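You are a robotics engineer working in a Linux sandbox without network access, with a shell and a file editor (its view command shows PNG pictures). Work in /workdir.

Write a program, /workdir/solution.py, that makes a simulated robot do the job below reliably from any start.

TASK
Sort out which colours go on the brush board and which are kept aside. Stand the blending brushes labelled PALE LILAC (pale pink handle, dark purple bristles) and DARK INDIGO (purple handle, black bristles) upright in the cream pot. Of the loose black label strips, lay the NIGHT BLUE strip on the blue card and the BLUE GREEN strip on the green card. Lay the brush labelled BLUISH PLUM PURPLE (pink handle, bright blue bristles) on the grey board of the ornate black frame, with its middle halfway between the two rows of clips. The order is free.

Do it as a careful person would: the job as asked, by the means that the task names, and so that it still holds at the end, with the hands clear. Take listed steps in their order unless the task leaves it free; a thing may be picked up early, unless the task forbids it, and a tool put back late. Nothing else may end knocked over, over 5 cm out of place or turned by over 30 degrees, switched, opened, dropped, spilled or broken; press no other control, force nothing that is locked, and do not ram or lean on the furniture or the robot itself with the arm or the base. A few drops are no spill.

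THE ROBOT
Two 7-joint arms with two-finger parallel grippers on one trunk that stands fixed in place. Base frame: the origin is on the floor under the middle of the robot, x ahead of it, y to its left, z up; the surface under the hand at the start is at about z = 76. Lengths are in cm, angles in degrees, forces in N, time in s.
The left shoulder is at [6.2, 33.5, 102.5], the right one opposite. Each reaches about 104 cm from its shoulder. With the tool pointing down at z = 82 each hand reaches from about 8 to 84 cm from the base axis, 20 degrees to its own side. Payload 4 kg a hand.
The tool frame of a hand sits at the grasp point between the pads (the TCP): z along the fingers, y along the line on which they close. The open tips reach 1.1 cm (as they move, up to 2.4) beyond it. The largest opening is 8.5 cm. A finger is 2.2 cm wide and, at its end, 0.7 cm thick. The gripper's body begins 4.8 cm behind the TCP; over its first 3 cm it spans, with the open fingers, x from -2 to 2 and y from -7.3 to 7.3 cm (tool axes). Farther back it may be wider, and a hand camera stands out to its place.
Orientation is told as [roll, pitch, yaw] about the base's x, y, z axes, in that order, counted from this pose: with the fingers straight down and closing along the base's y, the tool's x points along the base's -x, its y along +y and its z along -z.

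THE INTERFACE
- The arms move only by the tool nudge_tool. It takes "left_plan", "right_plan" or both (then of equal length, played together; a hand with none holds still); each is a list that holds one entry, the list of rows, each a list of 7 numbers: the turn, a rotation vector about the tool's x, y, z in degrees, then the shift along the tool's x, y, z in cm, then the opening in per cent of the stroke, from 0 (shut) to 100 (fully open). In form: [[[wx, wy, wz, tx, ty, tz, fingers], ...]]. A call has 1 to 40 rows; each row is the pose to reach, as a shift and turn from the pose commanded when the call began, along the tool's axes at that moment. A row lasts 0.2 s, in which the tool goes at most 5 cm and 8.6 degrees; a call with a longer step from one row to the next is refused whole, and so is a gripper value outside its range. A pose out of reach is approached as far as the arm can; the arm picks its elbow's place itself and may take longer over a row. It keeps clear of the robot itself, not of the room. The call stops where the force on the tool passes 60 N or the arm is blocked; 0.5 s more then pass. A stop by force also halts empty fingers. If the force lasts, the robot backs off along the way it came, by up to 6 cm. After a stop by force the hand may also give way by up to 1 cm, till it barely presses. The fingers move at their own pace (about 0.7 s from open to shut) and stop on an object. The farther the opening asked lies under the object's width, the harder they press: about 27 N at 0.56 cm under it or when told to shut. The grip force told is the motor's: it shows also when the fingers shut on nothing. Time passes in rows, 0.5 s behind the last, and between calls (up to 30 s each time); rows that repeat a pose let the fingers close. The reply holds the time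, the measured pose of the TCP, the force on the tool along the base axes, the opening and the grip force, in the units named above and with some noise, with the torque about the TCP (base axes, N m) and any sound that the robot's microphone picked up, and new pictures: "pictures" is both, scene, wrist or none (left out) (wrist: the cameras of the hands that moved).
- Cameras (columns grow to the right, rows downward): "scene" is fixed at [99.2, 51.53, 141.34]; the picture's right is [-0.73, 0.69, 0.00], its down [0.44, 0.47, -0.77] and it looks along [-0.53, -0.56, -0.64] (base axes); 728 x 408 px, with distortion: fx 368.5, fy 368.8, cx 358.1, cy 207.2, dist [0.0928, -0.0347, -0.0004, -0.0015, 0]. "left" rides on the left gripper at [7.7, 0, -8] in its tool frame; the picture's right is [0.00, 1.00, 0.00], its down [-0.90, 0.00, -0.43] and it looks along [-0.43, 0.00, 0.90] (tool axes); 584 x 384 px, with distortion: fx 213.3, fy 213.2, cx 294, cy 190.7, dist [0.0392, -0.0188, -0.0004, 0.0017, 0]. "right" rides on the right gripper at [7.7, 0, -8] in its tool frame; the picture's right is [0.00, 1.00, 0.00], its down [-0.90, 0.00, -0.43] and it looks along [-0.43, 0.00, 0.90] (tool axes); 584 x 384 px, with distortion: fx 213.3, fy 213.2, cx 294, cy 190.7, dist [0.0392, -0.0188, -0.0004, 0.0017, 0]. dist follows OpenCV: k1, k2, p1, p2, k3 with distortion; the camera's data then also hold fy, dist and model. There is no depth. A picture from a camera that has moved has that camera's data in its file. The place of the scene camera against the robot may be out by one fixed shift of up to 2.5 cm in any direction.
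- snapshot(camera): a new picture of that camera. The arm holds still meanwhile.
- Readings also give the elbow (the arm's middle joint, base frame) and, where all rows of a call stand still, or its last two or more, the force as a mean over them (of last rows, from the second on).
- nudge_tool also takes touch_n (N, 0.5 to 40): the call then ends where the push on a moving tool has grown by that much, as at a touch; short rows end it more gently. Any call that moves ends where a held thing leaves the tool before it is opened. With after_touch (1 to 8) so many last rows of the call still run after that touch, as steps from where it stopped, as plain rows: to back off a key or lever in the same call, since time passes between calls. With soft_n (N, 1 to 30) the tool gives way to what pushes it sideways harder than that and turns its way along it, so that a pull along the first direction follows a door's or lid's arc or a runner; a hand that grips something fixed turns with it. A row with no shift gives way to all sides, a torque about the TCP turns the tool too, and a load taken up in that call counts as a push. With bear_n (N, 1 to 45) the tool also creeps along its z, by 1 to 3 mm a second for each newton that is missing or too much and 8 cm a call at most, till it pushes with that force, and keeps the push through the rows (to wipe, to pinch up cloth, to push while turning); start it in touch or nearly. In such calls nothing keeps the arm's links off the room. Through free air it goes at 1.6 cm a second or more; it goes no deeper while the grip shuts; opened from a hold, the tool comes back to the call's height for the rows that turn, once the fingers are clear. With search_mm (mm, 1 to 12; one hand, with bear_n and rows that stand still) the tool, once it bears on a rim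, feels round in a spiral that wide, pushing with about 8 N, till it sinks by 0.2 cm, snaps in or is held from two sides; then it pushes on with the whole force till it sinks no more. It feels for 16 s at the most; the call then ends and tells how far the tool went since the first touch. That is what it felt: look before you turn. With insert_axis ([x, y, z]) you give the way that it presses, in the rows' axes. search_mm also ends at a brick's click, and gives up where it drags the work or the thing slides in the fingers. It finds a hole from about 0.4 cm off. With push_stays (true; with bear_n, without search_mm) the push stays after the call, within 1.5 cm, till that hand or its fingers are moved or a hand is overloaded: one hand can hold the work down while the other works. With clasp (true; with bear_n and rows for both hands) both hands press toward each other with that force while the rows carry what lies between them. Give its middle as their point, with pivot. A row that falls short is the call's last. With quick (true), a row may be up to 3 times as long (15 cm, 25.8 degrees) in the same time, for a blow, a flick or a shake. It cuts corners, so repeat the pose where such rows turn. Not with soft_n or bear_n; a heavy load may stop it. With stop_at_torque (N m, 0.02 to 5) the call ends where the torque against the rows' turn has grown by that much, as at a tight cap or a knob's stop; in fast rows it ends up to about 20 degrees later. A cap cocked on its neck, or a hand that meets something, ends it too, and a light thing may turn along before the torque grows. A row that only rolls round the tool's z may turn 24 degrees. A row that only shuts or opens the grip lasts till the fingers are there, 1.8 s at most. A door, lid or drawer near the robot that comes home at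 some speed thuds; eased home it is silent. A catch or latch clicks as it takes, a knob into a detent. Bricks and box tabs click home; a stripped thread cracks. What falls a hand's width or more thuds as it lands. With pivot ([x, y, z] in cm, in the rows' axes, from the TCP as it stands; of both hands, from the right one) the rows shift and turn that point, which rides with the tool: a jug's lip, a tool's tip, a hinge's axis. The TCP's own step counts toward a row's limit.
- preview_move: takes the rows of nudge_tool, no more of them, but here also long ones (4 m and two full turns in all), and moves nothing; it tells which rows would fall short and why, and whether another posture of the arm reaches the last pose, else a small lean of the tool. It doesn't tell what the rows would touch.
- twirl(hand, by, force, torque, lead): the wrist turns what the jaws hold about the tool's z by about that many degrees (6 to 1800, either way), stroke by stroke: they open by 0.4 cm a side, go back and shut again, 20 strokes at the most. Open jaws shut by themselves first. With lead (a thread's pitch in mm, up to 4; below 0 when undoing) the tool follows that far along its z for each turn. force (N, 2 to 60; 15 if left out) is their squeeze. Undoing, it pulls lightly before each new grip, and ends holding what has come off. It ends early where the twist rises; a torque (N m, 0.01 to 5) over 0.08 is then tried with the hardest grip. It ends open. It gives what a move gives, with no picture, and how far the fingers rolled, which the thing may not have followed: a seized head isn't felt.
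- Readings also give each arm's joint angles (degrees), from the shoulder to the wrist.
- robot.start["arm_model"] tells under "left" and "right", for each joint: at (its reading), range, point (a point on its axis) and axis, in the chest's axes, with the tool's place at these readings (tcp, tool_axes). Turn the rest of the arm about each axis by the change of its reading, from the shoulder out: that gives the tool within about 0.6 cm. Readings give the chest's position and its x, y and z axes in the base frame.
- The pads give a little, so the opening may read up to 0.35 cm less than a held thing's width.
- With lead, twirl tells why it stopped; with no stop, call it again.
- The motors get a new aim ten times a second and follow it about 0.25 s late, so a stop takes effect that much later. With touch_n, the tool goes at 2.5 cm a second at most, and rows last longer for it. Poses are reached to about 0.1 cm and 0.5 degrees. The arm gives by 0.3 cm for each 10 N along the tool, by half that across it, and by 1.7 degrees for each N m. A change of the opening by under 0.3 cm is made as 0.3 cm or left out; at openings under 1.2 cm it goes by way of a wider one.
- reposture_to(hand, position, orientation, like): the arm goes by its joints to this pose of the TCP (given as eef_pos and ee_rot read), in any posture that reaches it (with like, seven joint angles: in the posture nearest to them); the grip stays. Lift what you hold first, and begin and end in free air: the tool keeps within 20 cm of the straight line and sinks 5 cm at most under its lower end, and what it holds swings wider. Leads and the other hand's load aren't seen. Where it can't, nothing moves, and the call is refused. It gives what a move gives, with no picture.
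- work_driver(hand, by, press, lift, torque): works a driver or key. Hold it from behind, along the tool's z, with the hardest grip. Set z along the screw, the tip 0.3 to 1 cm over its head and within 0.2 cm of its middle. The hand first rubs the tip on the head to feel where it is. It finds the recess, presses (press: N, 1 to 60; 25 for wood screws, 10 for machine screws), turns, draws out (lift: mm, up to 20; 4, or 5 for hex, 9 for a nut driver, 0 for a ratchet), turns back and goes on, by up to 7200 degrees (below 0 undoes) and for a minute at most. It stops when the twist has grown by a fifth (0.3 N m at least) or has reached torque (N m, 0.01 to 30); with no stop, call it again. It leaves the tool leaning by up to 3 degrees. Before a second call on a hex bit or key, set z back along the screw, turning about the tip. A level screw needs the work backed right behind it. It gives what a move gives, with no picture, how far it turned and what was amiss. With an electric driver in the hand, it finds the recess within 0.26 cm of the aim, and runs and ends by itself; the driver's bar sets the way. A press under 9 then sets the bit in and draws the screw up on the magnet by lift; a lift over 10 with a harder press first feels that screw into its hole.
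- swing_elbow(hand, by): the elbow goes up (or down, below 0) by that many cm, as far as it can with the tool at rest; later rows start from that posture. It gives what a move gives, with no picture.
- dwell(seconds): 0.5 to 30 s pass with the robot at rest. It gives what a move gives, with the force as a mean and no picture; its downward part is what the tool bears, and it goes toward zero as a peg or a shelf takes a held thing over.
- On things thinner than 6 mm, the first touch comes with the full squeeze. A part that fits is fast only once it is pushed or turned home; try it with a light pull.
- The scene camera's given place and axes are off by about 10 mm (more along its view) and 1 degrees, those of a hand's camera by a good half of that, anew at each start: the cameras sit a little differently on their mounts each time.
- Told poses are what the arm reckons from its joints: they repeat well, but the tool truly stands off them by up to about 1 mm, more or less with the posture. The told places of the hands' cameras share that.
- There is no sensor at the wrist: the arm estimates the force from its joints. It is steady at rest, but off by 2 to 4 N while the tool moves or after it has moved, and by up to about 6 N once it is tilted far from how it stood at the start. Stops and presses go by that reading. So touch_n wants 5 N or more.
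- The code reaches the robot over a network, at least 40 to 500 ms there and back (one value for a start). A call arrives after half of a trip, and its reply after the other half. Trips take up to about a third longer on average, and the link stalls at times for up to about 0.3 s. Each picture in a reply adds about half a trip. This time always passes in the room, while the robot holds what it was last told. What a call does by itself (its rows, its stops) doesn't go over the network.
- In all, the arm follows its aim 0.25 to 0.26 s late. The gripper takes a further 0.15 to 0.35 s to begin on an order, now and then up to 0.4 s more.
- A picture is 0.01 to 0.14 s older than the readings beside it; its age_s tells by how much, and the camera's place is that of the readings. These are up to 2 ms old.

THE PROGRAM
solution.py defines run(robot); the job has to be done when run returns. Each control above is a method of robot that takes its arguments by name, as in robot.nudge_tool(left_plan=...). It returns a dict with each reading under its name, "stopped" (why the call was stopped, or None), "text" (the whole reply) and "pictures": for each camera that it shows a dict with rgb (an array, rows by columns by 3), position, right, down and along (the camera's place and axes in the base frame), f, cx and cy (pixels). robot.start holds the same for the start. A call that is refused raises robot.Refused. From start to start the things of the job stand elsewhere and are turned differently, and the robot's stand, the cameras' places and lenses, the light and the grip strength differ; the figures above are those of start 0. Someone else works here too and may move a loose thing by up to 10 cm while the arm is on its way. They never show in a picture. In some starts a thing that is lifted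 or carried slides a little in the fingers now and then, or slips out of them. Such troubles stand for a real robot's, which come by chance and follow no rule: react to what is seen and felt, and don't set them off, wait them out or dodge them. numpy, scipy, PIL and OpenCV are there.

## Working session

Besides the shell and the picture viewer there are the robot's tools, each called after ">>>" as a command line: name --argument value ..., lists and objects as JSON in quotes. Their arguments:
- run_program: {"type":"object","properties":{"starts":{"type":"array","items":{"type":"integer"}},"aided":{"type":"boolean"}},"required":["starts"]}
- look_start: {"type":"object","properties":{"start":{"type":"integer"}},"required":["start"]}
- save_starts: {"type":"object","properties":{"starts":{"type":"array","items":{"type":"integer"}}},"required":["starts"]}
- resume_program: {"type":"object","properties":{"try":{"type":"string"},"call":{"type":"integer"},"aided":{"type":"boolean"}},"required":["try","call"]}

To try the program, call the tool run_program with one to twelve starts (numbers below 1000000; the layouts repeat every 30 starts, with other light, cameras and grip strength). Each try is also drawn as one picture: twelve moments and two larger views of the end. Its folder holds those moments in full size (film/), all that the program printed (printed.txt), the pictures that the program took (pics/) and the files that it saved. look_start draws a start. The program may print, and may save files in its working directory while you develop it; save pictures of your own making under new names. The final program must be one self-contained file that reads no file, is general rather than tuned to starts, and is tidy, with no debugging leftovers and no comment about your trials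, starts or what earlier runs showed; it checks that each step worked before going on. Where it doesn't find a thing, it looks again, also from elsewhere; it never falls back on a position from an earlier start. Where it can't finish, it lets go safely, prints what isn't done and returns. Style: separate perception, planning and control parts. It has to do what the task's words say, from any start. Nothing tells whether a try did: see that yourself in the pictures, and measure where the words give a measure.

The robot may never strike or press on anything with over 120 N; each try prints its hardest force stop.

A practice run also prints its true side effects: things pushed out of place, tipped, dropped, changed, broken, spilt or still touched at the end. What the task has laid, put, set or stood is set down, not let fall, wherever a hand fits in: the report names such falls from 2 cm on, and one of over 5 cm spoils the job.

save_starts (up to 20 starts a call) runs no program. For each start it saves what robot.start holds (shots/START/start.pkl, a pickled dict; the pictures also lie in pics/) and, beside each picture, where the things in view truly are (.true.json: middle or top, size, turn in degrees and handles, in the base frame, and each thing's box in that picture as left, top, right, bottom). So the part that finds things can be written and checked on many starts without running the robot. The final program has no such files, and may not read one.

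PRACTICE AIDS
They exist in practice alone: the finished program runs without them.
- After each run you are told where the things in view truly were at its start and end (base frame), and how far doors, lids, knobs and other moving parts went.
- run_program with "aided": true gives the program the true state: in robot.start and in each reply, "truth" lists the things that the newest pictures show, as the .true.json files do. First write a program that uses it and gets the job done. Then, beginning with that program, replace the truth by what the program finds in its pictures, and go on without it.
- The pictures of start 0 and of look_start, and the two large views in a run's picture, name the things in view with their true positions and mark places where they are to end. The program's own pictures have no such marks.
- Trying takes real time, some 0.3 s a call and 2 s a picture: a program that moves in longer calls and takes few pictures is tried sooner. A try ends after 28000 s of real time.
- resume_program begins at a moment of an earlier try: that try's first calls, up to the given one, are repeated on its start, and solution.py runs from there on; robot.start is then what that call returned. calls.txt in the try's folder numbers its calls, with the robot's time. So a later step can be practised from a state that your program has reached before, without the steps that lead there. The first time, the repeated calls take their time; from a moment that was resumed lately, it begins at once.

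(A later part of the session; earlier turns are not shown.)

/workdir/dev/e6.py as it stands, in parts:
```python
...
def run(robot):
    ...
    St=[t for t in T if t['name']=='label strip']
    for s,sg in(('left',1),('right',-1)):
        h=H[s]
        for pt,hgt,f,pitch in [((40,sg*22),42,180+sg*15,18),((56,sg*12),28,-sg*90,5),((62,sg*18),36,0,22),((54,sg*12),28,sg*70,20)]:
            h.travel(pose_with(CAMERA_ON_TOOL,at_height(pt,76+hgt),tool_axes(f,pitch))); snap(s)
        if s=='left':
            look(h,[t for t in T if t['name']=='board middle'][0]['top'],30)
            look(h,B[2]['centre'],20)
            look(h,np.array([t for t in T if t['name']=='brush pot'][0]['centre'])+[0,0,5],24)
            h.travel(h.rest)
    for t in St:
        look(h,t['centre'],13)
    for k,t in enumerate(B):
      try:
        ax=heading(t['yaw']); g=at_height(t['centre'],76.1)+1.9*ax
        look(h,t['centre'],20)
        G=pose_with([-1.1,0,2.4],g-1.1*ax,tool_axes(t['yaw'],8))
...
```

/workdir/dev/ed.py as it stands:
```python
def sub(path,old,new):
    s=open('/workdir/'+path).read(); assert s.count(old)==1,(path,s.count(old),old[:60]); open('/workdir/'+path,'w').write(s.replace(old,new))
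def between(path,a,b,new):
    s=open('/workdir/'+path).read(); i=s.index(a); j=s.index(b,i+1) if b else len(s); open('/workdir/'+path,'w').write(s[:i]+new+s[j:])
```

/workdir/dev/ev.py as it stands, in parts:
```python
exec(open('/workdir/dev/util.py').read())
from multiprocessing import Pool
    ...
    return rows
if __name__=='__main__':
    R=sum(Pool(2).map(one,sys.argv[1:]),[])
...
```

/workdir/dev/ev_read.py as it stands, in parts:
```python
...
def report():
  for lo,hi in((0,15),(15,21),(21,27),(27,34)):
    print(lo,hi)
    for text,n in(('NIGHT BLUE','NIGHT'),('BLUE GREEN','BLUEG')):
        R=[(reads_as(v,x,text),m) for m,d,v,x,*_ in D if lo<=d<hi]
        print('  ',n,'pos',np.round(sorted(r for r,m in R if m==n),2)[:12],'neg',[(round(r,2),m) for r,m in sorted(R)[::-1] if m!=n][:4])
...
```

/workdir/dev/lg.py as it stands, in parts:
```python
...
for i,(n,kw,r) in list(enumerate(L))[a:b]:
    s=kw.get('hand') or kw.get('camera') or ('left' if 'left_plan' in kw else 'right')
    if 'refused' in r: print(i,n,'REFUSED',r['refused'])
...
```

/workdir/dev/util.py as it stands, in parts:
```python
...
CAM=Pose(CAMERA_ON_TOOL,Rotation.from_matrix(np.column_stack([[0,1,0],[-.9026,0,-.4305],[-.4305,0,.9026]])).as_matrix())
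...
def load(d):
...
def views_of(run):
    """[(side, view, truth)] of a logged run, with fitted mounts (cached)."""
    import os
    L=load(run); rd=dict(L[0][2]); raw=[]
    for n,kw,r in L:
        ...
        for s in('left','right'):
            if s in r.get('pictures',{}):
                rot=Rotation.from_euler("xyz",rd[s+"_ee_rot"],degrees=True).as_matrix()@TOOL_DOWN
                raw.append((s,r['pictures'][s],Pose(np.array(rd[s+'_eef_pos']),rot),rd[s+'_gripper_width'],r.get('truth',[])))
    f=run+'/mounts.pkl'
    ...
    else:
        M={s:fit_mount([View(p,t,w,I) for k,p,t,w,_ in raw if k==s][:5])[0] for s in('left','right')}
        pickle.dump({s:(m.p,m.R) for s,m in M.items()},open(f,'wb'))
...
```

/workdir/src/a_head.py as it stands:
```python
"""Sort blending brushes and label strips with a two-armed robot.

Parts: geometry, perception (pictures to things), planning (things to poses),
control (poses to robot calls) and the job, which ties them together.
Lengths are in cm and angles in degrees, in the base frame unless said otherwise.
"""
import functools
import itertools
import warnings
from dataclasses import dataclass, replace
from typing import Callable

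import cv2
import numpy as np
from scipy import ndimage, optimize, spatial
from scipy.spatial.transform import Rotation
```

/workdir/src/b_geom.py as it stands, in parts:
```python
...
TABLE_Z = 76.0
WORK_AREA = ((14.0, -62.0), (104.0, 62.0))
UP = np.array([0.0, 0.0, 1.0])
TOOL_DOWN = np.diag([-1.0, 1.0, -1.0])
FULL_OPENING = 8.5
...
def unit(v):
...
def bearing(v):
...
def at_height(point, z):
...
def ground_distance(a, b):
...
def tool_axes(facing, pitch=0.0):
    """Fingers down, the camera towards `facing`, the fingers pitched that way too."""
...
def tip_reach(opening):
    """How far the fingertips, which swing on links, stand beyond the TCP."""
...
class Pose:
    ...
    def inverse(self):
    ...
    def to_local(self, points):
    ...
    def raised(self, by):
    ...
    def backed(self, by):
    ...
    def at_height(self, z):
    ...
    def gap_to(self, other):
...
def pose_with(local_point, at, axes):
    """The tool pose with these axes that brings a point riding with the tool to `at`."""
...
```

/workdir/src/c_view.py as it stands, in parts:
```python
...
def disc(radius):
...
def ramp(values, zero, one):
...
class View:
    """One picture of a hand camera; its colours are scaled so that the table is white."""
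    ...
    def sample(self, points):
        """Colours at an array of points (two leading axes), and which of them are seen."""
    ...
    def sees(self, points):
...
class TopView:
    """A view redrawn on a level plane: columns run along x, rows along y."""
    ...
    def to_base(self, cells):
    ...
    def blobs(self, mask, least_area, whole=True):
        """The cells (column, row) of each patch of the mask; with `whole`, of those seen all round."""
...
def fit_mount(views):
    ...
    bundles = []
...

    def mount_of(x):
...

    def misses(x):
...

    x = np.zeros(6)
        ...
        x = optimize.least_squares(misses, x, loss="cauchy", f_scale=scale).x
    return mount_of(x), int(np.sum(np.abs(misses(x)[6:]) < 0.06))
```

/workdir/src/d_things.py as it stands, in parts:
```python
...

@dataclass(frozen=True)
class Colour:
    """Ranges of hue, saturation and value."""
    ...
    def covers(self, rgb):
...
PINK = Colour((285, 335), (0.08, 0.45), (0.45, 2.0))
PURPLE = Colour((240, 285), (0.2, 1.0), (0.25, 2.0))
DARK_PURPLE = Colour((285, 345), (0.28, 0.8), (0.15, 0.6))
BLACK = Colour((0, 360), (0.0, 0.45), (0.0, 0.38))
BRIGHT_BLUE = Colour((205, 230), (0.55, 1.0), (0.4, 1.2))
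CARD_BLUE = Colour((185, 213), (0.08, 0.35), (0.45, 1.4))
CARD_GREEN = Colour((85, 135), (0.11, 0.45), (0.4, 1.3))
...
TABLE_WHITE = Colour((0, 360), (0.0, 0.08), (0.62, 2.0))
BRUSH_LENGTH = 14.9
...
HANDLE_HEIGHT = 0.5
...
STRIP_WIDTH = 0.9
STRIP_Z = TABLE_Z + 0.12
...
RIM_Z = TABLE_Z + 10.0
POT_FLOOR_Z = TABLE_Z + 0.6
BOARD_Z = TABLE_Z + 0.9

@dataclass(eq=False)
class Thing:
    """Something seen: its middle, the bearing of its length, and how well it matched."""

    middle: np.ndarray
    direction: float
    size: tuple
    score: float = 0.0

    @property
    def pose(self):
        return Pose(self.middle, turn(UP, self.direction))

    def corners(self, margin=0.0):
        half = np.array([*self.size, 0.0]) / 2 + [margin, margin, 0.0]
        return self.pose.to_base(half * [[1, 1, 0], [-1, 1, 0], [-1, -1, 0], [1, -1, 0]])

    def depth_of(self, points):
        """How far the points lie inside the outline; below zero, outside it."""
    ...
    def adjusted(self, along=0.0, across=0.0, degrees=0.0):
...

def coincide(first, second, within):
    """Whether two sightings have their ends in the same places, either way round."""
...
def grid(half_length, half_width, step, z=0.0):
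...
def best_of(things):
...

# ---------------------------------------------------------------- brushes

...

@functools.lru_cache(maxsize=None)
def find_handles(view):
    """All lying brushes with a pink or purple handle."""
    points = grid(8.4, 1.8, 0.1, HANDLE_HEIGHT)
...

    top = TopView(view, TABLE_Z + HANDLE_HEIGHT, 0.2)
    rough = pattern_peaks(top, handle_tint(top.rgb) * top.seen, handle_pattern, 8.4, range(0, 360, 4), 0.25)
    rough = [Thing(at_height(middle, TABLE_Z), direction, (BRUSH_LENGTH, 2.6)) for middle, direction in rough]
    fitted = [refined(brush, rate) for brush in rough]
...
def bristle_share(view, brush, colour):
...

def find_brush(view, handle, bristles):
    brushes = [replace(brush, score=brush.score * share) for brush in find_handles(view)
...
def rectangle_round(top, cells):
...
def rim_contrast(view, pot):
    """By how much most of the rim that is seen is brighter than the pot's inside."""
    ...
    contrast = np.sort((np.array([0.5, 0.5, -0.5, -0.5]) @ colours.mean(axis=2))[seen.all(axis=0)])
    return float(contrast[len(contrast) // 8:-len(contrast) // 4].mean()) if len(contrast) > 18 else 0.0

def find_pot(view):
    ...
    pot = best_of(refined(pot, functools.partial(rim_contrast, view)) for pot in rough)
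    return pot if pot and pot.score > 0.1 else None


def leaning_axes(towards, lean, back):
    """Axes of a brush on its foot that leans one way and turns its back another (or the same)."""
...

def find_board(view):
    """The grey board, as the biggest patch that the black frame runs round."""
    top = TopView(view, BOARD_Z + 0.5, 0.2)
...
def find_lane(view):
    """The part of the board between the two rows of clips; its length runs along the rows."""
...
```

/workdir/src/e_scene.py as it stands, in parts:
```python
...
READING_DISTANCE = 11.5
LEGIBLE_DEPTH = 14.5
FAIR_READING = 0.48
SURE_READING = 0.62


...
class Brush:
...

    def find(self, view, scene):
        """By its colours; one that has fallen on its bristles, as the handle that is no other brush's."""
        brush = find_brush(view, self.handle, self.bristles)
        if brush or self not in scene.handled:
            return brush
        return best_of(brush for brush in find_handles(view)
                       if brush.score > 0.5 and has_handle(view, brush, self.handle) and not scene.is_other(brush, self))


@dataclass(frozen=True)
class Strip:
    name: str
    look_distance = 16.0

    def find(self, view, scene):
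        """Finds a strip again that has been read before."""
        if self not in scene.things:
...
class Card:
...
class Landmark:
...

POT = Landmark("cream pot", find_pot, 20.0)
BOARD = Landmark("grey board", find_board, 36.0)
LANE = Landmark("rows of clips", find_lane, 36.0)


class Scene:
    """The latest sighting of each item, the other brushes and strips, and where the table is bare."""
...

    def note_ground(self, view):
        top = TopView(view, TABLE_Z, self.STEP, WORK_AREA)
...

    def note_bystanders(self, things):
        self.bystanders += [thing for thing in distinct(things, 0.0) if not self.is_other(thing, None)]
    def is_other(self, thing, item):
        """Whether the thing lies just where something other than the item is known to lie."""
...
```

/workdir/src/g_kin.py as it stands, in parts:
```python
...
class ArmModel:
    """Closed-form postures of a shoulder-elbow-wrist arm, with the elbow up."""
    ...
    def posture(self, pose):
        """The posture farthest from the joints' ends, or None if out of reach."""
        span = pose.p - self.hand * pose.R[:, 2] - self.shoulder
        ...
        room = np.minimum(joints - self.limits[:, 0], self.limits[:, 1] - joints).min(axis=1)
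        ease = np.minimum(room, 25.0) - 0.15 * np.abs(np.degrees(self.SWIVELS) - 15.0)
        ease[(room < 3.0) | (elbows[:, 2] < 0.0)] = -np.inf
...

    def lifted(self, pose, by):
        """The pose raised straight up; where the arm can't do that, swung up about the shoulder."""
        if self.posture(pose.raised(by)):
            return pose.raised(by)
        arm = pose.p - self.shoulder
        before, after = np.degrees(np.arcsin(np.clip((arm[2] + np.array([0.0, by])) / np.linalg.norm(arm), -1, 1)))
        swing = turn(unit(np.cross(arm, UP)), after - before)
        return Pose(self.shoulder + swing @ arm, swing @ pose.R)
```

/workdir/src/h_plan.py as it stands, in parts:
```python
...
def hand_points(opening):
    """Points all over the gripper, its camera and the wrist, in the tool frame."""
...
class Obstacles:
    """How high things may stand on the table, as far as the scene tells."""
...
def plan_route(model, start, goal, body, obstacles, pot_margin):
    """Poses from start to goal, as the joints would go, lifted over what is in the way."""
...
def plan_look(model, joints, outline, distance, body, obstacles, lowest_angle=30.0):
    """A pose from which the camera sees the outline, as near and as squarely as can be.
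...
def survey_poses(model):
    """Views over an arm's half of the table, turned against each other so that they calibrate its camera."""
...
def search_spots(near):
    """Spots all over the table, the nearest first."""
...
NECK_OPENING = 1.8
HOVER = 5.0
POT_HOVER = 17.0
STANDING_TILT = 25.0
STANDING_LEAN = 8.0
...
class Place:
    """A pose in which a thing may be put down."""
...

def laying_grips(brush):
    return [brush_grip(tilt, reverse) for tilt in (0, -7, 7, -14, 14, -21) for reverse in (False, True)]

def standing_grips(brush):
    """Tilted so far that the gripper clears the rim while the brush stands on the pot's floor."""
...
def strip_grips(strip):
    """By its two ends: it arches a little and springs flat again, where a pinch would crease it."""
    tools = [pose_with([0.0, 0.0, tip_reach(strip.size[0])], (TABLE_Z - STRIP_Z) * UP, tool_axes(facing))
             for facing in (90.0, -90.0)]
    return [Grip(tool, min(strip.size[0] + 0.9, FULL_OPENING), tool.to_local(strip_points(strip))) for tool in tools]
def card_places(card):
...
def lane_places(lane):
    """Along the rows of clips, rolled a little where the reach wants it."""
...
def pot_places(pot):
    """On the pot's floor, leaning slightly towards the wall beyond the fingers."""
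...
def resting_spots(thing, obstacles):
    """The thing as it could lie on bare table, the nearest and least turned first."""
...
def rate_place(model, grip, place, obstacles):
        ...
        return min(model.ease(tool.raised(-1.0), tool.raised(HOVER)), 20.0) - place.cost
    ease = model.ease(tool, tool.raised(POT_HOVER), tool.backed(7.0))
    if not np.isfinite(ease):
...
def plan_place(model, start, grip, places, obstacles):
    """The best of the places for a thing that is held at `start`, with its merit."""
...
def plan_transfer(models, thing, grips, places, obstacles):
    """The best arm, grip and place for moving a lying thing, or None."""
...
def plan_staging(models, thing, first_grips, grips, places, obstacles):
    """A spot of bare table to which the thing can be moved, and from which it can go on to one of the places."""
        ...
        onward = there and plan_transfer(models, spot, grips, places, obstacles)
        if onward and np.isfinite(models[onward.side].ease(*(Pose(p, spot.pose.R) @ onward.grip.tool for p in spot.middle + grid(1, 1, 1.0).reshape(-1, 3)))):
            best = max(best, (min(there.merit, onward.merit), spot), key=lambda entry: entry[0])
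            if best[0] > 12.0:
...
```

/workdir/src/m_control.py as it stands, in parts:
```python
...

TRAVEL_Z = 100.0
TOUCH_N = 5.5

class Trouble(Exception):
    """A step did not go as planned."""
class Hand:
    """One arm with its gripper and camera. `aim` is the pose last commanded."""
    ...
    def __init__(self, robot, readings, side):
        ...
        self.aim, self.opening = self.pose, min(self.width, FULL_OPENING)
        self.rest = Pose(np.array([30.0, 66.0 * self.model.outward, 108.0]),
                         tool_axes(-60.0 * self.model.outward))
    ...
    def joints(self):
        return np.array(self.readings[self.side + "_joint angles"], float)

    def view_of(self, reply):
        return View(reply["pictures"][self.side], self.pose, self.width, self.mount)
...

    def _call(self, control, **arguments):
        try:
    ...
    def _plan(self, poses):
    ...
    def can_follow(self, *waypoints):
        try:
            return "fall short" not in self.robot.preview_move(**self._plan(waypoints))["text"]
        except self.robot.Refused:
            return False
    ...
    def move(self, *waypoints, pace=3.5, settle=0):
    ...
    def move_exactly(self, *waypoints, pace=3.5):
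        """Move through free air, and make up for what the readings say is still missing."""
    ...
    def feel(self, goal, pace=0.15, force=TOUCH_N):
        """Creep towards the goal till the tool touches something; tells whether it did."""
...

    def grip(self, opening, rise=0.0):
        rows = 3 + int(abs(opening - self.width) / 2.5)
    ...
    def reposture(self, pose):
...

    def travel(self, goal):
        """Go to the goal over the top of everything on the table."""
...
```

```bash
cd /workdir; python3 - <<'E'
exec(open('/workdir/dev/ed.py').read())
f='src/d_things.py'
sub(f,'def coincide(','''@dataclass(eq=False)
class Board(Thing):
    """The grey board; the lane is the part between its two rows of clips, and runs along them."""

    lane: Thing = None


def coincide(''')
between(f,'def find_board(view):',None,'''def find_lane(view, board):
    step = 0.1
    points = grid(board.size[0] / 2 - 1.5, board.size[1] / 2 - 1.5, step)
    colours, seen = view.sample(board.pose.to_base(points))
    grey = np.uint8(np.clip(150 * cv2.GaussianBlur(colours.mean(axis=2), (0, 0), 1.0), 0, 255))
    marks = ramp(np.float32(cv2.absdiff(grey, cv2.medianBlur(grey, 51))), 8.0, 35.0) * seen
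    lanes = []
    for axis, places in enumerate((points[0, :, 0], points[:, 0, 1])):
        bands = [band.sum(axis=axis) * step for band in np.array_split(marks, 5, axis=axis)]
        counts = np.median(ndimage.gaussian_filter1d(bands, 0.6 / step, mode="constant"), axis=0)
        first = np.argmax(counts)
        second = np.argmax(counts * (np.abs(places - places[first]) > 6.0))
        between = counts[min(first, second):max(first, second) + 1]
        middle = board.pose.to_base(np.eye(3)[axis] * (places[first] + places[second]) / 2)
        size = board.size[1 - axis], abs(places[first] - places[second])
        lanes.append(Thing(at_height(middle, BOARD_Z), board.direction + 90.0 * (1 - axis), size,
                           counts[second] - 2 * np.median(between)))
    return best_of(lane for lane in lanes if lane.score > 0.2)


def find_board(view):
    """The biggest patch that the black frame runs round, if it has two rows of clips."""
    top = TopView(view, BOARD_Z + 0.6, 0.2)
    black = cv2.morphologyEx(np.uint8(top.grey < 0.4) & top.seen, cv2.MORPH_CLOSE, disc(0.6 / top.step))
    black = cv2.morphologyEx(black, cv2.MORPH_OPEN, disc(0.9 / top.step))
    patches = [rectangle_round(top, cells) for cells in top.blobs(black == 0, 400.0, whole=False)]

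    def framed(patch):
        corners = patch.corners(1.0)
        colours, seen = view.sample(np.linspace(corners, np.roll(corners, 1, axis=0), 20))
        return np.mean((colours.mean(axis=2) < 0.4) & seen) > 0.55

    patch = best_of(patch for patch in patches if patch.size[0] < 50.0 and framed(patch))
    lane = patch and find_lane(view, patch)
    return lane and Board(**vars(patch), lane=lane)


''')
sub(f,'def find_handles(view):','def find_handles(view, floor):')
sub(f,'"""All lying brushes with a pink or purple handle."""','"""All brushes with a pink or purple handle, taken to lie at the height `floor`."""')
sub(f,'TopView(view, TABLE_Z + HANDLE_HEIGHT','TopView(view, floor + HANDLE_HEIGHT')
sub(f,'Thing(at_height(middle, TABLE_Z), direction, (BRUSH','Thing(at_height(middle, floor), direction, (BRUSH')
between(f,'def find_brush(','# ------------------','''def find_brush(view, floor, handle, bristles):
    return best_of(replace(brush, score=brush.score * share) for brush in find_handles(view, floor)
                   if has_handle(view, brush, handle) and (share := bristle_share(view, brush, bristles)) > 0.35)


''')
sub(f,'@functools.lru_cache(maxsize=None)\ndef lettering','''def strip_in_fingers(view):
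    """Whether a dark band arches from one fingertip to the other."""
    across, sag = np.meshgrid(np.linspace(-0.7, 0.7, 40), np.arange(-2.5, 2.0, 0.1))
    arches = np.stack([0.0 * sag, across * view.opening / 2, tip_reach(view.opening) + sag * (1 - across ** 2)], axis=-1)
    colours, _ = view.sample(view.tool.to_base(arches))
    return bool(np.max(np.mean(colours.max(axis=2) < 0.6, axis=1)) > 0.8)


@functools.lru_cache(maxsize=None)
def lettering''')
f='src/e_scene.py'
between(f,'''    def find(self, view, scene):
        """By its colours''','@dataclass(frozen=True)\nclass Strip','''    def find(self, view, scene):
        brush = self._find_at(view, scene, TABLE_Z)
        if brush and BOARD in scene.things and scene.things[BOARD].depth_of(brush.middle) > 0.0:
            return self._find_at(view, scene, BOARD_Z)
        return brush

    def _find_at(self, view, scene, floor):
        """By its colours; one that has fallen on its bristles, as the handle that is no other brush's."""
        brush = find_brush(view, floor, self.handle, self.bristles)
        if brush or self not in scene.handled:
            return brush
        return best_of(brush for brush in find_handles(view, floor)
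                       if brush.score > 0.5 and has_handle(view, brush, self.handle) and not scene.is_other(brush, self))


''')
sub(f,'LANE = Landmark("rows of clips", find_lane, 36.0)\n','')
between(f,'    def note_ground','    def note_bystanders','''    def note(self, item, thing):
        self.things[item] = thing
        self.bystanders = [other for other in self.bystanders if not coincide(thing, other, 1.2)]

    def note_view(self, view):
        """Keep track of what the hands must stay clear of."""
        top = TopView(view, TABLE_Z, self.STEP, WORK_AREA)
        steep = top.seen & (unit(view.camera.p - self.cells)[..., 2] > 0.62)
        self.bare[steep] = TABLE_WHITE.covers(cv2.blur(top.rgb, (3, 3)))[steep]
        if view.camera.p[2] > RIM_Z + 10.0 and (pot := find_pot(view)):
            if POT not in self.things or ground_distance(pot.middle, self.things[POT].middle) > 1.0:
                self.note(POT, pot)

    def note_survey(self, items, views):
        """Keep, for each item, what the nearest of the views that show it says."""
        for view in views:
            self.note_view(view)
            self.note_bystanders([thing for thing in find_handles(view, TABLE_Z) + find_strips(view)
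                                  if unit(view.camera.p - thing.middle)[2] > 0.7])
        for item in items:
            sightings = [(np.linalg.norm(view.camera.p - thing.middle), thing)
                         for view in views if (thing := item.find(view, self))]
            if sightings:
                self.note(item, min(sightings, key=lambda sighting: sighting[0])[1])

''')
f='src/m_control.py'
sub(f,'''        self.rest = Pose(''','''        self.load = None
        self.rest = Pose(''')
between(f,'    def view_of','    def _call','''    @property
    def body(self):
        return self.load.body if self.load else np.vstack([hand_points(FULL_OPENING), hand_points(self.opening)])

    def look(self):
        picture = self.robot.snapshot(camera=self.side)["pictures"][self.side]
        return View(picture, self.pose, self.width, self.mount, self.load and self.load.points)

''')
sub(f,'''        try:
            return "fall short" not in self.robot.preview_move(**self._plan(waypoints))["text"]''','''        rows = [waypoints[k] for k in np.unique(np.linspace(0, len(waypoints) - 1, 40).round().astype(int))]
        try:
            return "fall short" not in self.robot.preview_move(**self._plan(rows))["text"]''')
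sub(f,'def grip(self, opening, rise=0.0):','def set_opening(self, opening, rise=0.0):')
between(f,'    def travel(',None,'''    def travel(self, goal, obstacles, then=()):
        """Go to the goal through free air, in a posture from which the poses `then` can follow."""
        route = plan_route(self.model, self.aim, goal, self.body, obstacles, 2.0 if self.load else 4.0)
        if route and self.joints[5] > 0.0 and self.can_follow(*route, *then):
            self.move_exactly(*route, pace=3.5 if self.load else 4.8)
            return
        self.rise_to(TRAVEL_Z)
        self.reposture(self.model.lifted(goal, max(TRAVEL_Z - goal.to_base(self.body)[:, 2].min(), 0.0)))
        if not self.can_follow(goal, *then):
            self.model.barred.append(goal)
            raise Trouble(f"the {self.side} arm does not reach a pose")
        self.move_exactly(goal)

    def rise_to(self, z):
        """Bring the lowest part of the hand, or of its load, up to z at least."""
        missing = z - self.aim.to_base(self.body)[:, 2].min()
        if missing > 0.0:
            straight = self.aim.raised(missing)
            self.move(straight if self.can_follow(straight) else self.model.swung_up(self.aim, missing))

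    def park(self, obstacles):
        if self.aim.gap_to(self.rest)[0] > 1.0:
            self.travel(self.rest, obstacles)

    def holds_brush(self):
        return NECK_WIDTHS[0] < self.width < NECK_WIDTHS[1]

    def close_on_brush(self, tool):
        self.set_opening(NECK_OPENING)
        self.move_exactly(tool.raised(2.8))
        if self.feel(tool, pace=0.4):
            self.move(self.aim.raised(0.1))
        self.set_opening(0.0)
        if not self.holds_brush():
            self.set_opening(NECK_OPENING)
            raise Trouble("the fingers did not get the neck of the brush")

    def close_on_strip(self, tool, opening, length):
        """Draw the fingertips over the table, against the strip's two ends."""
        self.set_opening(opening)
        touching = tool.at_height(TABLE_Z + tip_reach(self.width))
        self.move_exactly(touching.raised(2.5))
        if not self.feel(touching.raised(0.5), pace=0.5):
            self.feel(touching.raised(-0.5), pace=0.1)
        self.set_opening(length - STRIP_SQUEEZE, rise=tip_reach(length) - tip_reach(self.width) - 0.13)
        if self.width > length - STRIP_SQUEEZE + 0.12:
            self.set_opening(self.opening - 0.31, rise=0.1)

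    def lay_brush(self, tool):
        if not self.feel(tool.raised(0.6), pace=0.5):
            self.feel(tool.raised(-0.6))
        self.set_opening(NECK_OPENING + 0.4, rise=0.05)
        self.load = None
        self.move(self.aim.raised(HOVER), pace=1.0)

    def lay_strip(self, tool):
        self.move_exactly(tool.raised(1.5))
        self.feel(tool.raised(0.2), pace=0.3)
        self.set_opening(FULL_OPENING)
        self.load = None
        self.move(self.aim.raised(HOVER), pace=1.5)

    def lower_into_pot(self, tool):
        """Lower the brush till its foot touches; tells whether that was near the pot's floor."""
        self.move_exactly(tool.raised(RIM_Z - POT_FLOOR_Z + 2.0), pace=2.0)
        if not self.feel(tool.raised(1.0), pace=0.5):
            self.feel(tool.raised(-0.8))
        return self.aim.p[2] < tool.p[2] + 2.5

    def leave_standing(self):
        self.set_opening(1.4)
        self.load = None
        self.move(self.aim.backed(2.0), pace=0.5)
        self.move(self.aim.backed(POT_RETREAT - 2.0), pace=1.5)


''')
sub(f,'TRAVEL_Z = 100.0\n','TRAVEL_Z = 99.0\nNECK_WIDTHS = (0.3, 1.4)\n')
f='src/g_kin.py'
between(f,'    def lifted(','        arm = pose.p','''    def lifted(self, pose, by):
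        """The pose raised straight up, or swung up where the arm can't do that."""
        return pose.raised(by) if self.posture(pose.raised(by)) else self.swung_up(pose, by)

    def swung_up(self, pose, by):
        """The pose turned about the shoulder till it is so much higher."""
''')
f='src/h_plan.py'
sub(f,'STANDING_TILT = 25.0','POT_RETREAT = 7.0\nSTRIP_SQUEEZE = 0.4\nSTANDING_TILT = 25.0')
sub(f,'tool.backed(7.0)','tool.backed(POT_RETREAT)')
sub(f,'''    tools = [pose_with([0.0, 0.0, tip_reach(strip.size[0])], (TABLE_Z - STRIP_Z) * UP, tool_axes(facing))
             for facing in (90.0, -90.0)]''','''    tips = tip_reach(strip.size[0] - STRIP_SQUEEZE) * UP
    tools = [pose_with(tips, (TABLE_Z - STRIP_Z) * UP, tool_axes(facing)) for facing in (90.0, -90.0)]''')
between(f,'        if onward and np.isfinite(','            best = max','        if onward and onward.slack > 1.5:\n')
sub(f,'        if onward and onward.slack > 1.5:\n','        if onward:\n')
f='src/g_kin.py'
sub(f,"        ease = np.minimum(room, 25.0) - 0.15","        ease = np.minimum(room, min(25.0, 8.0 + 3.0 * (self.upper + self.fore - length)))\n        ease -= 0.15")
E
cat > src/p_job.py <<'E'
# ======================================================================
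# The job
# ======================================================================

STEPS = {
    Brush("BLUISH PLUM PURPLE", PINK, BRIGHT_BLUE): BOARD,
    Strip("NIGHT BLUE"): Card("blue card", CARD_BLUE),
    Strip("BLUE GREEN"): Card("green card", CARD_GREEN),
    Brush("DARK INDIGO", PURPLE, BLACK): POT,
    Brush("PALE LILAC", PINK, DARK_PURPLE): POT,
}
ROUNDS = 3
ATTEMPTS = 4
SEARCH_DISTANCE = 34.0


class Job:
    def __init__(self, robot):
        readings = dict(robot.start)
        self.hands = {side: Hand(robot, readings, side) for side in ("right", "left")}
        self.models = {side: hand.model for side, hand in self.hands.items()}
        self.hand = self.hands["right"]
        self.scene = Scene()
        self.done = set()

    @property
    def obstacles(self):
        return Obstacles(self.scene)

    def use(self, side):
        """One hand works at a time; the other waits aside."""
        for hand in self.hands.values():
            if hand.side != side:
                hand.park(self.obstacles)
        self.hand = self.hands[side]

    def use_near(self, point):
        if not self.hand.load:
            self.use(min(self.models, key=lambda side: ground_distance(self.models[side].shoulder, point)
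                         - 18.0 * (side == self.hand.side)))

    # ------------------------------------------------------------ looking

    def survey(self):
        """Look over the table with each hand, and calibrate its camera from those views."""
        views = []
        for side, hand in self.hands.items():
            self.use(side)
            own = [hand.look()]
            for pose in survey_poses(hand.model):
                with contextlib.suppress(Trouble):
                    hand.travel(pose, self.obstacles)
                    own.append(hand.look())
            hand.mount = fit_mount(own)
            for view in own:
                view.camera = view.told @ hand.mount
            views += own
        self.scene.note_survey({*STEPS, *STEPS.values()}, views)

    def look_at(self, outline, distance):
        hand, obstacles = self.hand, self.obstacles
        lowest_angle = 16.0 if hand.load and hand.holds_brush() else 31.0
        pose = plan_look(hand.model, hand.joints, outline, distance, hand.body, obstacles, lowest_angle)
        if pose is None:
            raise Trouble(f"the {hand.side} camera does not get over a place")
        hand.travel(pose, obstacles)
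        if not hand.load and hand.opening < FULL_OPENING:
            hand.set_opening(FULL_OPENING)
        view = hand.look()
        self.scene.note_view(view)
        return view

    def sight(self, item):
        """Look at the item from right above, wherever it is by now; returns that view."""
        for _ in range(4):
            expected = self.scene.things.get(item)
            view = expected and self.look_at(expected.corners(0.5), item.look_distance)
            thing = view and item.find(view, self.scene)
            if not thing:
                self.search(item)
                continue
            self.scene.note(item, thing)
            if ground_distance(thing.middle, expected.middle) < 2.5:
                return view
        raise Trouble(f"no clear view of {item.name}")

    def search(self, item):
        """Look round where the item was last seen, then all over the table."""
        known = self.scene.things.get(item)
        unread = isinstance(item, Strip) and not known
        if unread and item in self.read_strips():
            return
        for spot in [known.middle, *search_spots(known.middle)] if known else search_spots(self.hand.aim.p):
            with contextlib.suppress(Trouble):
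                self.use_near(spot)
                view = self.look_at(spot + grid(9.0, 9.0, 9.0).reshape(-1, 3), SEARCH_DISTANCE)
                if thing := item.find(view, self.scene):
                    self.scene.note(item, thing)
                    return
                if unread:
                    self.scene.note_bystanders(find_strips(view))
        if isinstance(item, Strip):
            self.scene.things.pop(item, None)
            if item in self.read_strips():
                return
        raise Trouble(f"{item.name} is nowhere to be seen")

    def read_strips(self):
        """Read the loose strips from close by; returns the wanted ones that were among them."""
        wanted = [item for item in STEPS if isinstance(item, Strip) and item not in self.scene.things]
        unread = [thing for thing in self.scene.bystanders if thing.size[1] == STRIP_WIDTH]
        met, readings = list(unread), []
        while unread:
            unread.sort(key=lambda strip: ground_distance(strip.middle, self.hand.aim.p))
            nearest = unread.pop(0)
            with contextlib.suppress(Trouble):
                self.use_near(nearest.middle)
                view = self.look_at(nearest.corners(0.4), READING_DISTANCE)
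                for strip in find_strips(view):
                    if view.camera.to_local(strip.middle)[2] < LEGIBLE_DEPTH:
                        readings.append((strip, {item: reads_as(view, strip, item.name) for item in wanted}))
                    if not self.scene.is_other(strip, None) and not any(coincide(strip, other, 1.2) for other in met):
                        met.append(strip)
                        unread.append(strip)
        named = name_strips(readings)
        for item, strip in named.items():
            self.scene.note(item, strip)
        return named

    def sight_pot(self):
        """Find the pot, and the brushes that stand in it."""
        view = self.sight(POT)
        for brush in (item for item in self.scene.handled if STEPS[item] is POT):
            if pose := find_standing_brush(view, self.scene.things[POT], brush.handle, brush.bristles):
                self.scene.standing[brush] = pose
            elif not self.hand.load:
                self.scene.standing.pop(brush, None)

    def is_in_place(self, item):
        goal, things = STEPS[item], self.scene.things
        self.use_near(things[goal].middle)
        if goal is POT:
            self.sight_pot()
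            return item in self.scene.standing
        if goal is BOARD:
            self.sight(item)
            off_middle = things[BOARD].lane.pose.to_local(things[item].middle)[1]
            return abs(off_middle) < 1.0 and things[BOARD].depth_of(things[item].corners()).min() > 0.0
        strip = item.find(self.sight(goal), self.scene)
        if strip:
            self.scene.note(item, strip)
        else:
            self.sight(item)
        return things[goal].depth_of(things[item].corners()).min() > 0.2

    def holds(self, item):
        if not self.hand.load:
            return False
        return self.hand.holds_brush() if isinstance(item, Brush) else strip_in_fingers(self.hand.look())

    # ------------------------------------------------------------ handling

    def places_for(self, item):
        goal = STEPS[item]
        thing = self.scene.things[goal]
        return pot_places(thing) if goal is POT else lane_places(thing.lane) if goal is BOARD else card_places(thing)

    def grips_for(self, item, standing=False):
        if isinstance(item, Strip):
            return strip_grips(self.scene.things[item])
        return standing_grips() if standing else laying_grips()

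    def plan(self, item, places, models):
        grips = self.grips_for(item, places[0].in_pot)
        return plan_transfer(models, self.scene.things[item], grips, places, self.obstacles)

    def pick_up(self, item, places):
        """Take the item with a hand and a grip that can bring it to one of the places."""
        doubted = None
        for _ in range(4):
            plan = self.plan(item, places, {self.hand.side: self.hand.model})
            if not plan or plan.merit < GOOD_MERIT:
                plan = self.plan(item, places, self.models)
            if not plan:
                raise Trouble(f"no arm can take {item.name} where it has to go")
            self.use(plan.side)
            self.sight(item)
            hand, thing = self.hand, self.scene.things[item]
            if plan := self.plan(item, places, {hand.side: hand.model}):
                tool = thing.pose @ plan.grip.tool
                hand.travel(tool.raised(HOVER), self.obstacles, then=[tool])
                seen = item.find(hand.look(), self.scene) or doubted
                if seen and coincide(seen, thing, 0.9):
                    break
                doubted = thing
        else:
            raise Trouble(f"the hand did not get over {item.name}")
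        self.scene.handled.add(item)
        if isinstance(item, Brush):
            hand.close_on_brush(tool)
        else:
            hand.close_on_strip(tool, plan.grip.opening, thing.size[0])
        hand.load = plan.grip
        hand.move(tool.raised(CARRY), pace=0.8)
        if not self.holds(item):
            raise Trouble(f"{item.name} did not come up with the hand")

    def carry_over(self, item, places):
        """Bring the held item over the best of the places; returns that place and the tool's pose there."""
        hand, obstacles = self.hand, self.obstacles
        _, place = plan_place(hand.model, hand.aim, hand.load, places, obstacles)
        if not place:
            raise Trouble(f"the {hand.side} arm does not reach a place for {item.name}")
        tool = place.pose @ hand.load.tool
        if place.in_pot:
            hand.travel(tool.raised(POT_HOVER), obstacles, then=[tool, tool.backed(POT_RETREAT)])
        else:
            hand.travel(tool.raised(CARRY), obstacles, then=[tool])
        if not self.holds(item):
            raise Trouble(f"{item.name} slipped out on the way")
        return place, tool

    def lay(self, item, tool):
        self.scene.note_moved(item, tool @ self.hand.load.tool.inverse())
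        if isinstance(item, Brush):
            self.hand.lay_brush(tool)
        else:
            self.hand.lay_strip(tool)

    def lay_on_card(self, strip, card):
        doubted = None
        for _ in range(3):
            _, tool = self.carry_over(strip, self.places_for(strip))
            known = self.scene.things[card]
            if card_is_there(self.hand.look(), known, card.colour) or doubted and coincide(doubted, known, 1.0):
                self.lay(strip, tool)
                return
            doubted = known
            self.sight(card)
        raise Trouble(f"the {card.name} does not stay in place")

    def stand_in_pot(self, brush):
        hand, doubted = self.hand, None
        for _ in range(3):
            self.sight_pot()
            pot = self.scene.things[POT]
            place, tool = self.carry_over(brush, self.places_for(brush))
            unmoved = doubted and ground_distance(doubted.middle, pot.middle) < 0.6
            if hand.lower_into_pot(tool) and (unmoved or pot_is_there(hand.look(), pot)):
                self.scene.standing[brush] = place.pose
                self.scene.note_moved(brush, place.pose.at_height(TABLE_Z))
                hand.leave_standing()
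                return
            doubted = pot
            hand.move(tool.raised(POT_HOVER), pace=1.5)
        raise Trouble(f"{brush.name} does not go down into the pot")

    def carry_out(self, item):
        goal = STEPS[item]
        for needed in (item, goal):
            if needed not in self.scene.things:
                self.search(needed)
        if goal is not POT:
            self.use_near(self.scene.things[goal].middle)
            self.sight(goal)
        places = self.places_for(item)
        if not self.plan(item, places, self.models):
            self.bring_nearer(item, places)
        self.pick_up(item, places)
        if goal is POT:
            self.stand_in_pot(item)
        elif goal is BOARD:
            self.lay(item, self.carry_over(item, places)[1])
        else:
            self.lay_on_card(item, goal)

    def bring_nearer(self, item, places):
        """Lay the item on bare table, where it can be taken with the grip that its place needs."""
        spot = plan_staging(self.models, self.scene.things[item], self.grips_for(item),
                            self.grips_for(item, places[0].in_pot), places, self.obstacles)
        if not spot:
            raise Trouble(f"no bare spot from which {item.name} could go on")
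        self.pick_up(item, [Place(spot.pose)])
        self.lay(item, self.carry_over(item, [Place(spot.pose)])[1])

    def free_hand(self, item):
        """After trouble: lay down what is still held, or note where it was lost."""
        hand, origin = self.hand, self.scene.things.get(item)
        for last_try in (False, False, True):
            if not self.holds(item):
                break
            with contextlib.suppress(Trouble):
                spots = [origin] if last_try else resting_spots(origin, self.obstacles)[:60]
                places = [Place(spot.pose, 0.2 * rank) for rank, spot in enumerate(spots)]
                self.lay(item, self.carry_over(item, places)[1])
        if hand.load:
            below = (hand.aim @ hand.load.tool.inverse()).at_height(origin.middle[2])
            self.scene.note_moved(item, below)
            if self.holds(item):
                self.lay(item, below @ hand.load.tool)
            hand.load = None

    # ------------------------------------------------------------ the whole job

    def attempt(self, item, action):
        """Run the action; after trouble, free the hand and give False."""
        try:
            return action(item)
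        except Trouble as trouble:
            print(f"{item.name}: {trouble}")
            with contextlib.suppress(Trouble):
                self.free_hand(item)
            return False

    def place_and_check(self, item):
        self.carry_out(item)
        return self.is_in_place(item)

    def work(self):
        self.survey()
        for _ in range(ROUNDS):
            for item in STEPS:
                if item not in self.done and any(self.attempt(item, self.place_and_check) for _ in range(ATTEMPTS)):
                    self.done.add(item)
            self.done = {item for item in reversed(STEPS)
                         if item in self.scene.handled and self.attempt(item, self.is_in_place)}
            if len(self.done) == len(STEPS):
                return

    def finish(self):
        for hand in sorted(self.hands.values(), key=lambda hand: hand is not self.hand):
            with contextlib.suppress(Trouble):
                hand.park(self.obstacles)
        for item, goal in STEPS.items():
            print(f"{'done' if item in self.done else 'NOT DONE'}: {item.name} to the {goal.name}")


def run(robot):
    job = Job(robot)
    try:
        job.work()
    except Trouble as trouble:
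        print(f"stopped early: {trouble}")
    finally:
        job.finish()
E
python3 - <<'E'
exec(open('/workdir/dev/ed.py').read())
f='src/h_plan.py'
sub(f,'def laying_grips(brush)','def laying_grips()'); sub(f,'def standing_grips(brush)','def standing_grips()')
sub(f,'HOVER = 5.0\n','GOOD_MERIT = 20.0\nHOVER = 5.0\nCARRY = 4.0\n')
sub('src/c_view.py','    return mount_of(x), int(np.sum(np.abs(misses(x)[6:]) < 0.06))','    return mount_of(x)')
sub('dev/util.py','[:5])[0]','[:5])')
f='src/e_scene.py'
sub(f,'SURE_READING = 0.62\n','')
sub(f,'    def note_view(','''    def note_moved(self, item, pose):
        self.things[item] = replace(self.things[item], middle=pose.p, direction=bearing(pose.R[:, 0]))

    def note_view(''')
sub(f,'class Scene:','''def name_strips(readings):
    """The strip that reads best as each item, from (strip, {item: match}) for every close view of a strip."""
    ranked = []
    for strip, matches in readings:
        same = [other_matches for other, other_matches in readings if coincide(strip, other, 1.2)]
        ranked += [(np.mean([each[item] for each in same]), item, strip) for item in matches]
    named = {}
    for match, item, strip in sorted(ranked, key=lambda entry: -entry[0]):
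        if match > FAIR_READING and item not in named and not any(coincide(strip, other, 1.2) for other in named.values()):
            named[item] = strip
    return named


class Scene:''')
E
cat > dev/mock.py <<'E'
"""Kinematic stand-in for the robot with a crude renderer: checks the job's logic offline."""
exec(open('/workdir/dev/util.py').read())
import json
cv2.setNumThreads(1)
def truth_of(n):
    th={}
    for c in ['scene','left','right']:
        for t in json.load(open(f'/workdir/shots/{n}/pics/000_{c}.true.json'))['things']: th[(t['name'],tuple(t.get('centre',t.get('top'))))]=t
    return list(th.values())
class Mock:
    class Refused(Exception): pass
    def __init__(s,n):
        s.start=pickle.load(open(f'/workdir/shots/{n}/start.pkl','rb')); s.rd=dict(s.start); s.t=0; s.notes=[]; s.snaps=0
        s.m={k:ArmModel(s.start,k) for k in('left','right')}
        for m in s.m.values(): m.limits=m.limits+[-2.9,2.9]; m.STRETCH_RESERVE=.05; m.limits[5,0]=-5
        s.P={k:Hand(s,s.rd,k).pose for k in s.m}; s.held=None
        T=truth_of(n); g=lambda n:[t for t in T if t['name']==n]
        off=np.array([t for t in g('blending brush') if t['yaw']==9][0]['centre'])-[62.5,-2.9,77.2]
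        cards=sorted(g('blank card'),key=lambda t:t['centre'][1])
        B=lambda x,y,a:Thing(np.array([x,y,76.])+off,a,(BRUSH_LENGTH,2.6),1); S=lambda x,y,a,L:Thing(np.array([x,y,STRIP_Z])+off,a,(L,.9),1)
        s.W={'PALE LILAC':B(62.5,-2.9,9),'DARK INDIGO':B(62.2,-17.9,4),'BLUISH PLUM PURPLE':B(62.6,-12.3,1),'b1':B(63.7,-6,-5),'b2':B(62.8,-9.4,-1),'b3':B(62.9,-15.3,5),'b4':B(64.4,-20.3,7),
          'NIGHT BLUE':S(65.8,-33.6,-106,6.55),'BLUE GREEN':S(61.2,-30.6,-63,7.45),'s1':S(49.2,-28.7,78,7.3),'s2':S(52.4,-30.2,97,7),'s3':S(55.2,-29.1,81,7),'s4':S(51,-15,104,7.5),
          'green card':Thing(np.array(cards[0]['centre']),cards[0]['yaw']+90,(14.8,10.5)),'blue card':Thing(np.array(cards[1]['centre']),cards[1]['yaw']+90,(14.8,10.5)),
          'cream pot':Thing(at_height(g('brush pot')[0]['centre'],86),0,(8.9,8.9)),
          'grey board':Board(np.array([75,19,77.5])+off,0,(31,25),1,Thing(np.array([78,19,76.9])+off,90,(25,15))),
          'frame':Thing(np.array([76,19,77.])+off,0,(52,38)),'tray':Thing(np.array([54.5,-45,77.])+off,90,(11,7.5)),'printer':Thing(np.array([73,-51,77.])+off,0,(14,13))}
        s.stand={}
    def reply(s,txt=''):
        r={'stopped':None,'text':txt}
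        for k,P in s.P.items():
            r[k+'_eef_pos']=P.p; r[k+'_ee_rot']=Rotation.from_matrix(P.R@TOOL_DOWN).as_euler('xyz',degrees=True)
            p=s.m[k].posture(P)
            if p: r[k+'_joint angles']=p.joints
            r[k+'_gripper_width']=s.rd[k+'_gripper_width']
        return r
    def rows(s,kw):
        k='left' if 'left_plan' in kw else 'right'; rows=kw[k+'_plan'][0]; assert 1<=len(rows)<=40
        return k,[s.P[k]@Pose(np.array(r[3:6]),Rotation.from_rotvec(r[:3],degrees=True).as_matrix()) for r in rows],rows[-1][6]*.085
    def ok(s,k,ps):
        return all(s.m[k].posture(p) for p in ps)
    def preview_move(s,**kw):
        k,ps,_=s.rows(kw); return {'text':'' if s.ok(k,ps) else 'fall short'}
    def nudge_tool(s,**kw):
        k,ps,w=s.rows(kw); s.t+=.2*len(ps)+.9
        for a,b in zip([s.P[k]]+ps,ps): d,an=a.gap_to(b); assert d<=5 and an<=8.6,(d,an)
        if not s.ok(k,ps): s.notes.append('short'); return s.reply('out of reach')
        pot=s.W['cream pot']; body=hand_points(w)
        for p in ps:
            q=p.to_base(body); r=np.linalg.norm(q[:,:2]-pot.middle[:2],axis=1)
            if ((r>4.0)&(r<4.7)&(q[:,2]<86.1)).any(): s.notes.append('pot hit')
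            if q[:,2].min()<75: s.notes.append('table hit')
        s.P[k]=ps[-1]; w0=s.rd[k+'_gripper_width']; tips=s.P[k].to_base([0,0,tip_reach(w)])
        if s.held and w>w0+.2:
            n,G=s.held; P=s.P[k]@G; s.held=None
            if P.R[2,0]>.7: s.stand[n]=P; del s.W[n]
            else: s.W[n]=replace(s.W[n],middle=at_height(P.p,s.W[n].middle[2]),direction=bearing(P.R[:,0]))
            s.notes.append(f'{k[0]}:{n[:4]}>{P.p[0]:.0f},{P.p[1]:.0f}/t{np.degrees(np.arccos(-s.P[k].R[2,2]*.99999)):.0f}'+(f'/az{bearing(P.R[:,0]):.0f}' if n in s.stand else ''))
        elif not s.held and w<w0 and tips[2]<77.5:
            for n,t in s.W.items():
                if t.size[1]<3 and t.depth_of(tips)>0: s.held=(n,s.P[k].inverse()@t.pose)
        s.rd[k+'_gripper_width']=max(w,.7) if s.held else w
        return s.reply()
    def reposture_to(s,hand,position,orientation,like):
        s.notes.append('REPOSTURE'); s.t+=10
        s.P[hand]=Pose(np.array(position),Rotation.from_euler('xyz',orientation,degrees=True).as_matrix()@TOOL_DOWN); return s.reply()
    def snapshot(s,camera):
        c=s.P[camera]@CAM; s.t+=1; s.snaps+=1
        return {'pictures':{camera:dict(s.start['pictures'][camera],position=c.p,right=c.R[:,0],down=c.R[:,1],along=c.R[:,2])}}
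def vis(v,n):
    t=R.W.get(n)
    if t is None or (R.held and R.held[0]==n): return None
    return t if v.sees(t.middle if n=='grey board' else t.corners(-1.3 if n=='cream pot' else 0)) else None
fit_mount=lambda v:I
find_handles=lambda v,f:[t for n in R.W if (t:=vis(v,n)) and t.size[1]==2.6]
find_strips=lambda v:[t for n in R.W if (t:=vis(v,n)) and t.size[1]==.9]
BN={i.bristles:i.name for i in STEPS if isinstance(i,Brush)}
find_brush=lambda v,f,h,b:vis(v,BN[b])
find_card=lambda v,c:vis(v,'blue card' if c is CARD_BLUE else 'green card')
find_pot=lambda v:vis(v,'cream pot')
Landmark.find=lambda s,v,sc:vis(v,s.name)
reads_as=lambda v,s,t:.7 if coincide(s,R.W[t],.5) else .2
card_is_there=pot_is_there=lambda *a:True
strip_in_fingers=lambda v:bool(R.held)
find_standing_brush=lambda v,p,h,b:R.stand.get(BN[b])
has_handle=lambda *a:False
def _nv(s,v):
    s.bare[:]=(s.cells[...,0]>21)&(s.cells[...,1]>-59)&(s.cells[...,0]<75)&((s.cells[...,1]<40)|(s.cells[...,0]<48))
    for n,t in R.W.items(): s.bare&=t.depth_of(s.cells)<0
Scene.note_view=_nv
def one(n):
    global R,print
    R=Mock(n%30); out=[]; t0=time.time()
    print=lambda s:out.append(s) if not s.startswith('done') else None
    run(R); del print
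    return f'{n} t={R.t:.0f} snaps={R.snaps} cpu={time.time()-t0:.0f} '+' '.join(k for k,_ in itertools.groupby(R.notes))+' '+'; '.join(dict.fromkeys(out))
if __name__=='__main__':
    from multiprocessing import Pool
    for r in Pool(2).imap(one,map(int,sys.argv[1:])): print(r,flush=True)
E
python3 - <<'E'
exec(open('/workdir/dev/ed.py').read())
sub('src/d_things.py','def leaning_axes(','''def pot_is_there(view, pot):
    """Whether the rim shows about where it should, for a view in which the hand hides most of it."""
    return max(rim_contrast(view, pot.adjusted(x, y)) for x, y, _ in grid(0.45, 0.45, 0.15).reshape(-1, 3)) > 0.06


def leaning_axes(''')
sub('src/d_things.py','if len(contrast) > 18','if len(contrast) > 6')
sub('src/d_things.py','return pot if pot and pot.score > 0.1 else None','return pot if pot and pot.score > 0.14 else None')
E
time python3 dev/mock.py 0 1
```

```text
multiprocessing.pool.RemoteTraceback: 
"""
Traceback (most recent call last):
  File "/workdir/src/p_job.py", line 341, in run
    job.work()
    ~~~~~~~~^^
  File "/workdir/src/p_job.py", line 320, in work
    self.survey()
    ~~~~~~~~~~~^^
  File "/workdir/src/p_job.py", line 51, in survey
    with contextlib.suppress(Trouble):
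         ^^^^^^^^^^
NameError: name 'contextlib' is not defined. Did you forget to import 'contextlib'?

During handling of the above exception, another exception occurred:

Traceback (most recent call last):
  File "/workdir/dev/mock.py", line 94, in one
    run(R); del print
    ~~~^^^
  File "/workdir/src/p_job.py", line 345, in run
    job.finish()
    ~~~~~~~~~~^^
  File "/workdir/src/p_job.py", line 332, in finish
    with contextlib.suppress(Trouble):
         ^^^^^^^^^^
NameError: name 'contextlib' is not defined. Did you forget to import 'contextlib'?
"""

The above exception was the direct cause of the following exception:

Traceback (most recent call last):
  File "/workdir/dev/mock.py", line 98, in <module>
    for r in Pool(2).imap(one,map(int,sys.argv[1:])): print(r,flush=True)
             ~~~~~~~~~~~~^^^^^^^^^^^^^^^^^^^^^^^^^^^
NameError: name 'contextlib' is not defined

real	0m0.604s
user	0m0.687s
sys	0m0.128s
```

```bash
cd /workdir; sed -i 's/^import functools/import contextlib\nimport functools/' src/a_head.py; export OMP_NUM_THREADS=1 OPENBLAS_NUM_THREADS=1; time timeout 500 python3 dev/mock.py 0 1 2>&1 | tail -12 | cut -c1-600
```

```text
0 t=427 snaps=53 cpu=37 l:BLUI>78,19/t16 r:NIGH>33,-11/t0 r:BLUE>36,-30/t0 r:DARK>66,-34/t0 pot hit r:DARK>39,20/t57/az135 pot hit l:PALE>34,2/t0 pot hit l:PALE>43,20/t58/az30 pot hit 
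1 t=437 snaps=53 cpu=38 l:BLUI>83,24/t21 r:NIGH>41,-2/t0 r:BLUE>43,-14/t0 r:DARK>38,-26/t0 pot hit r:DARK>41,17/t57/az-15 pot hit r:PALE>46,-30/t7 pot hit l:PALE>38,21/t58/az90 pot hit 
real	0m38.727s
user	1m12.657s
sys	0m2.753s
```

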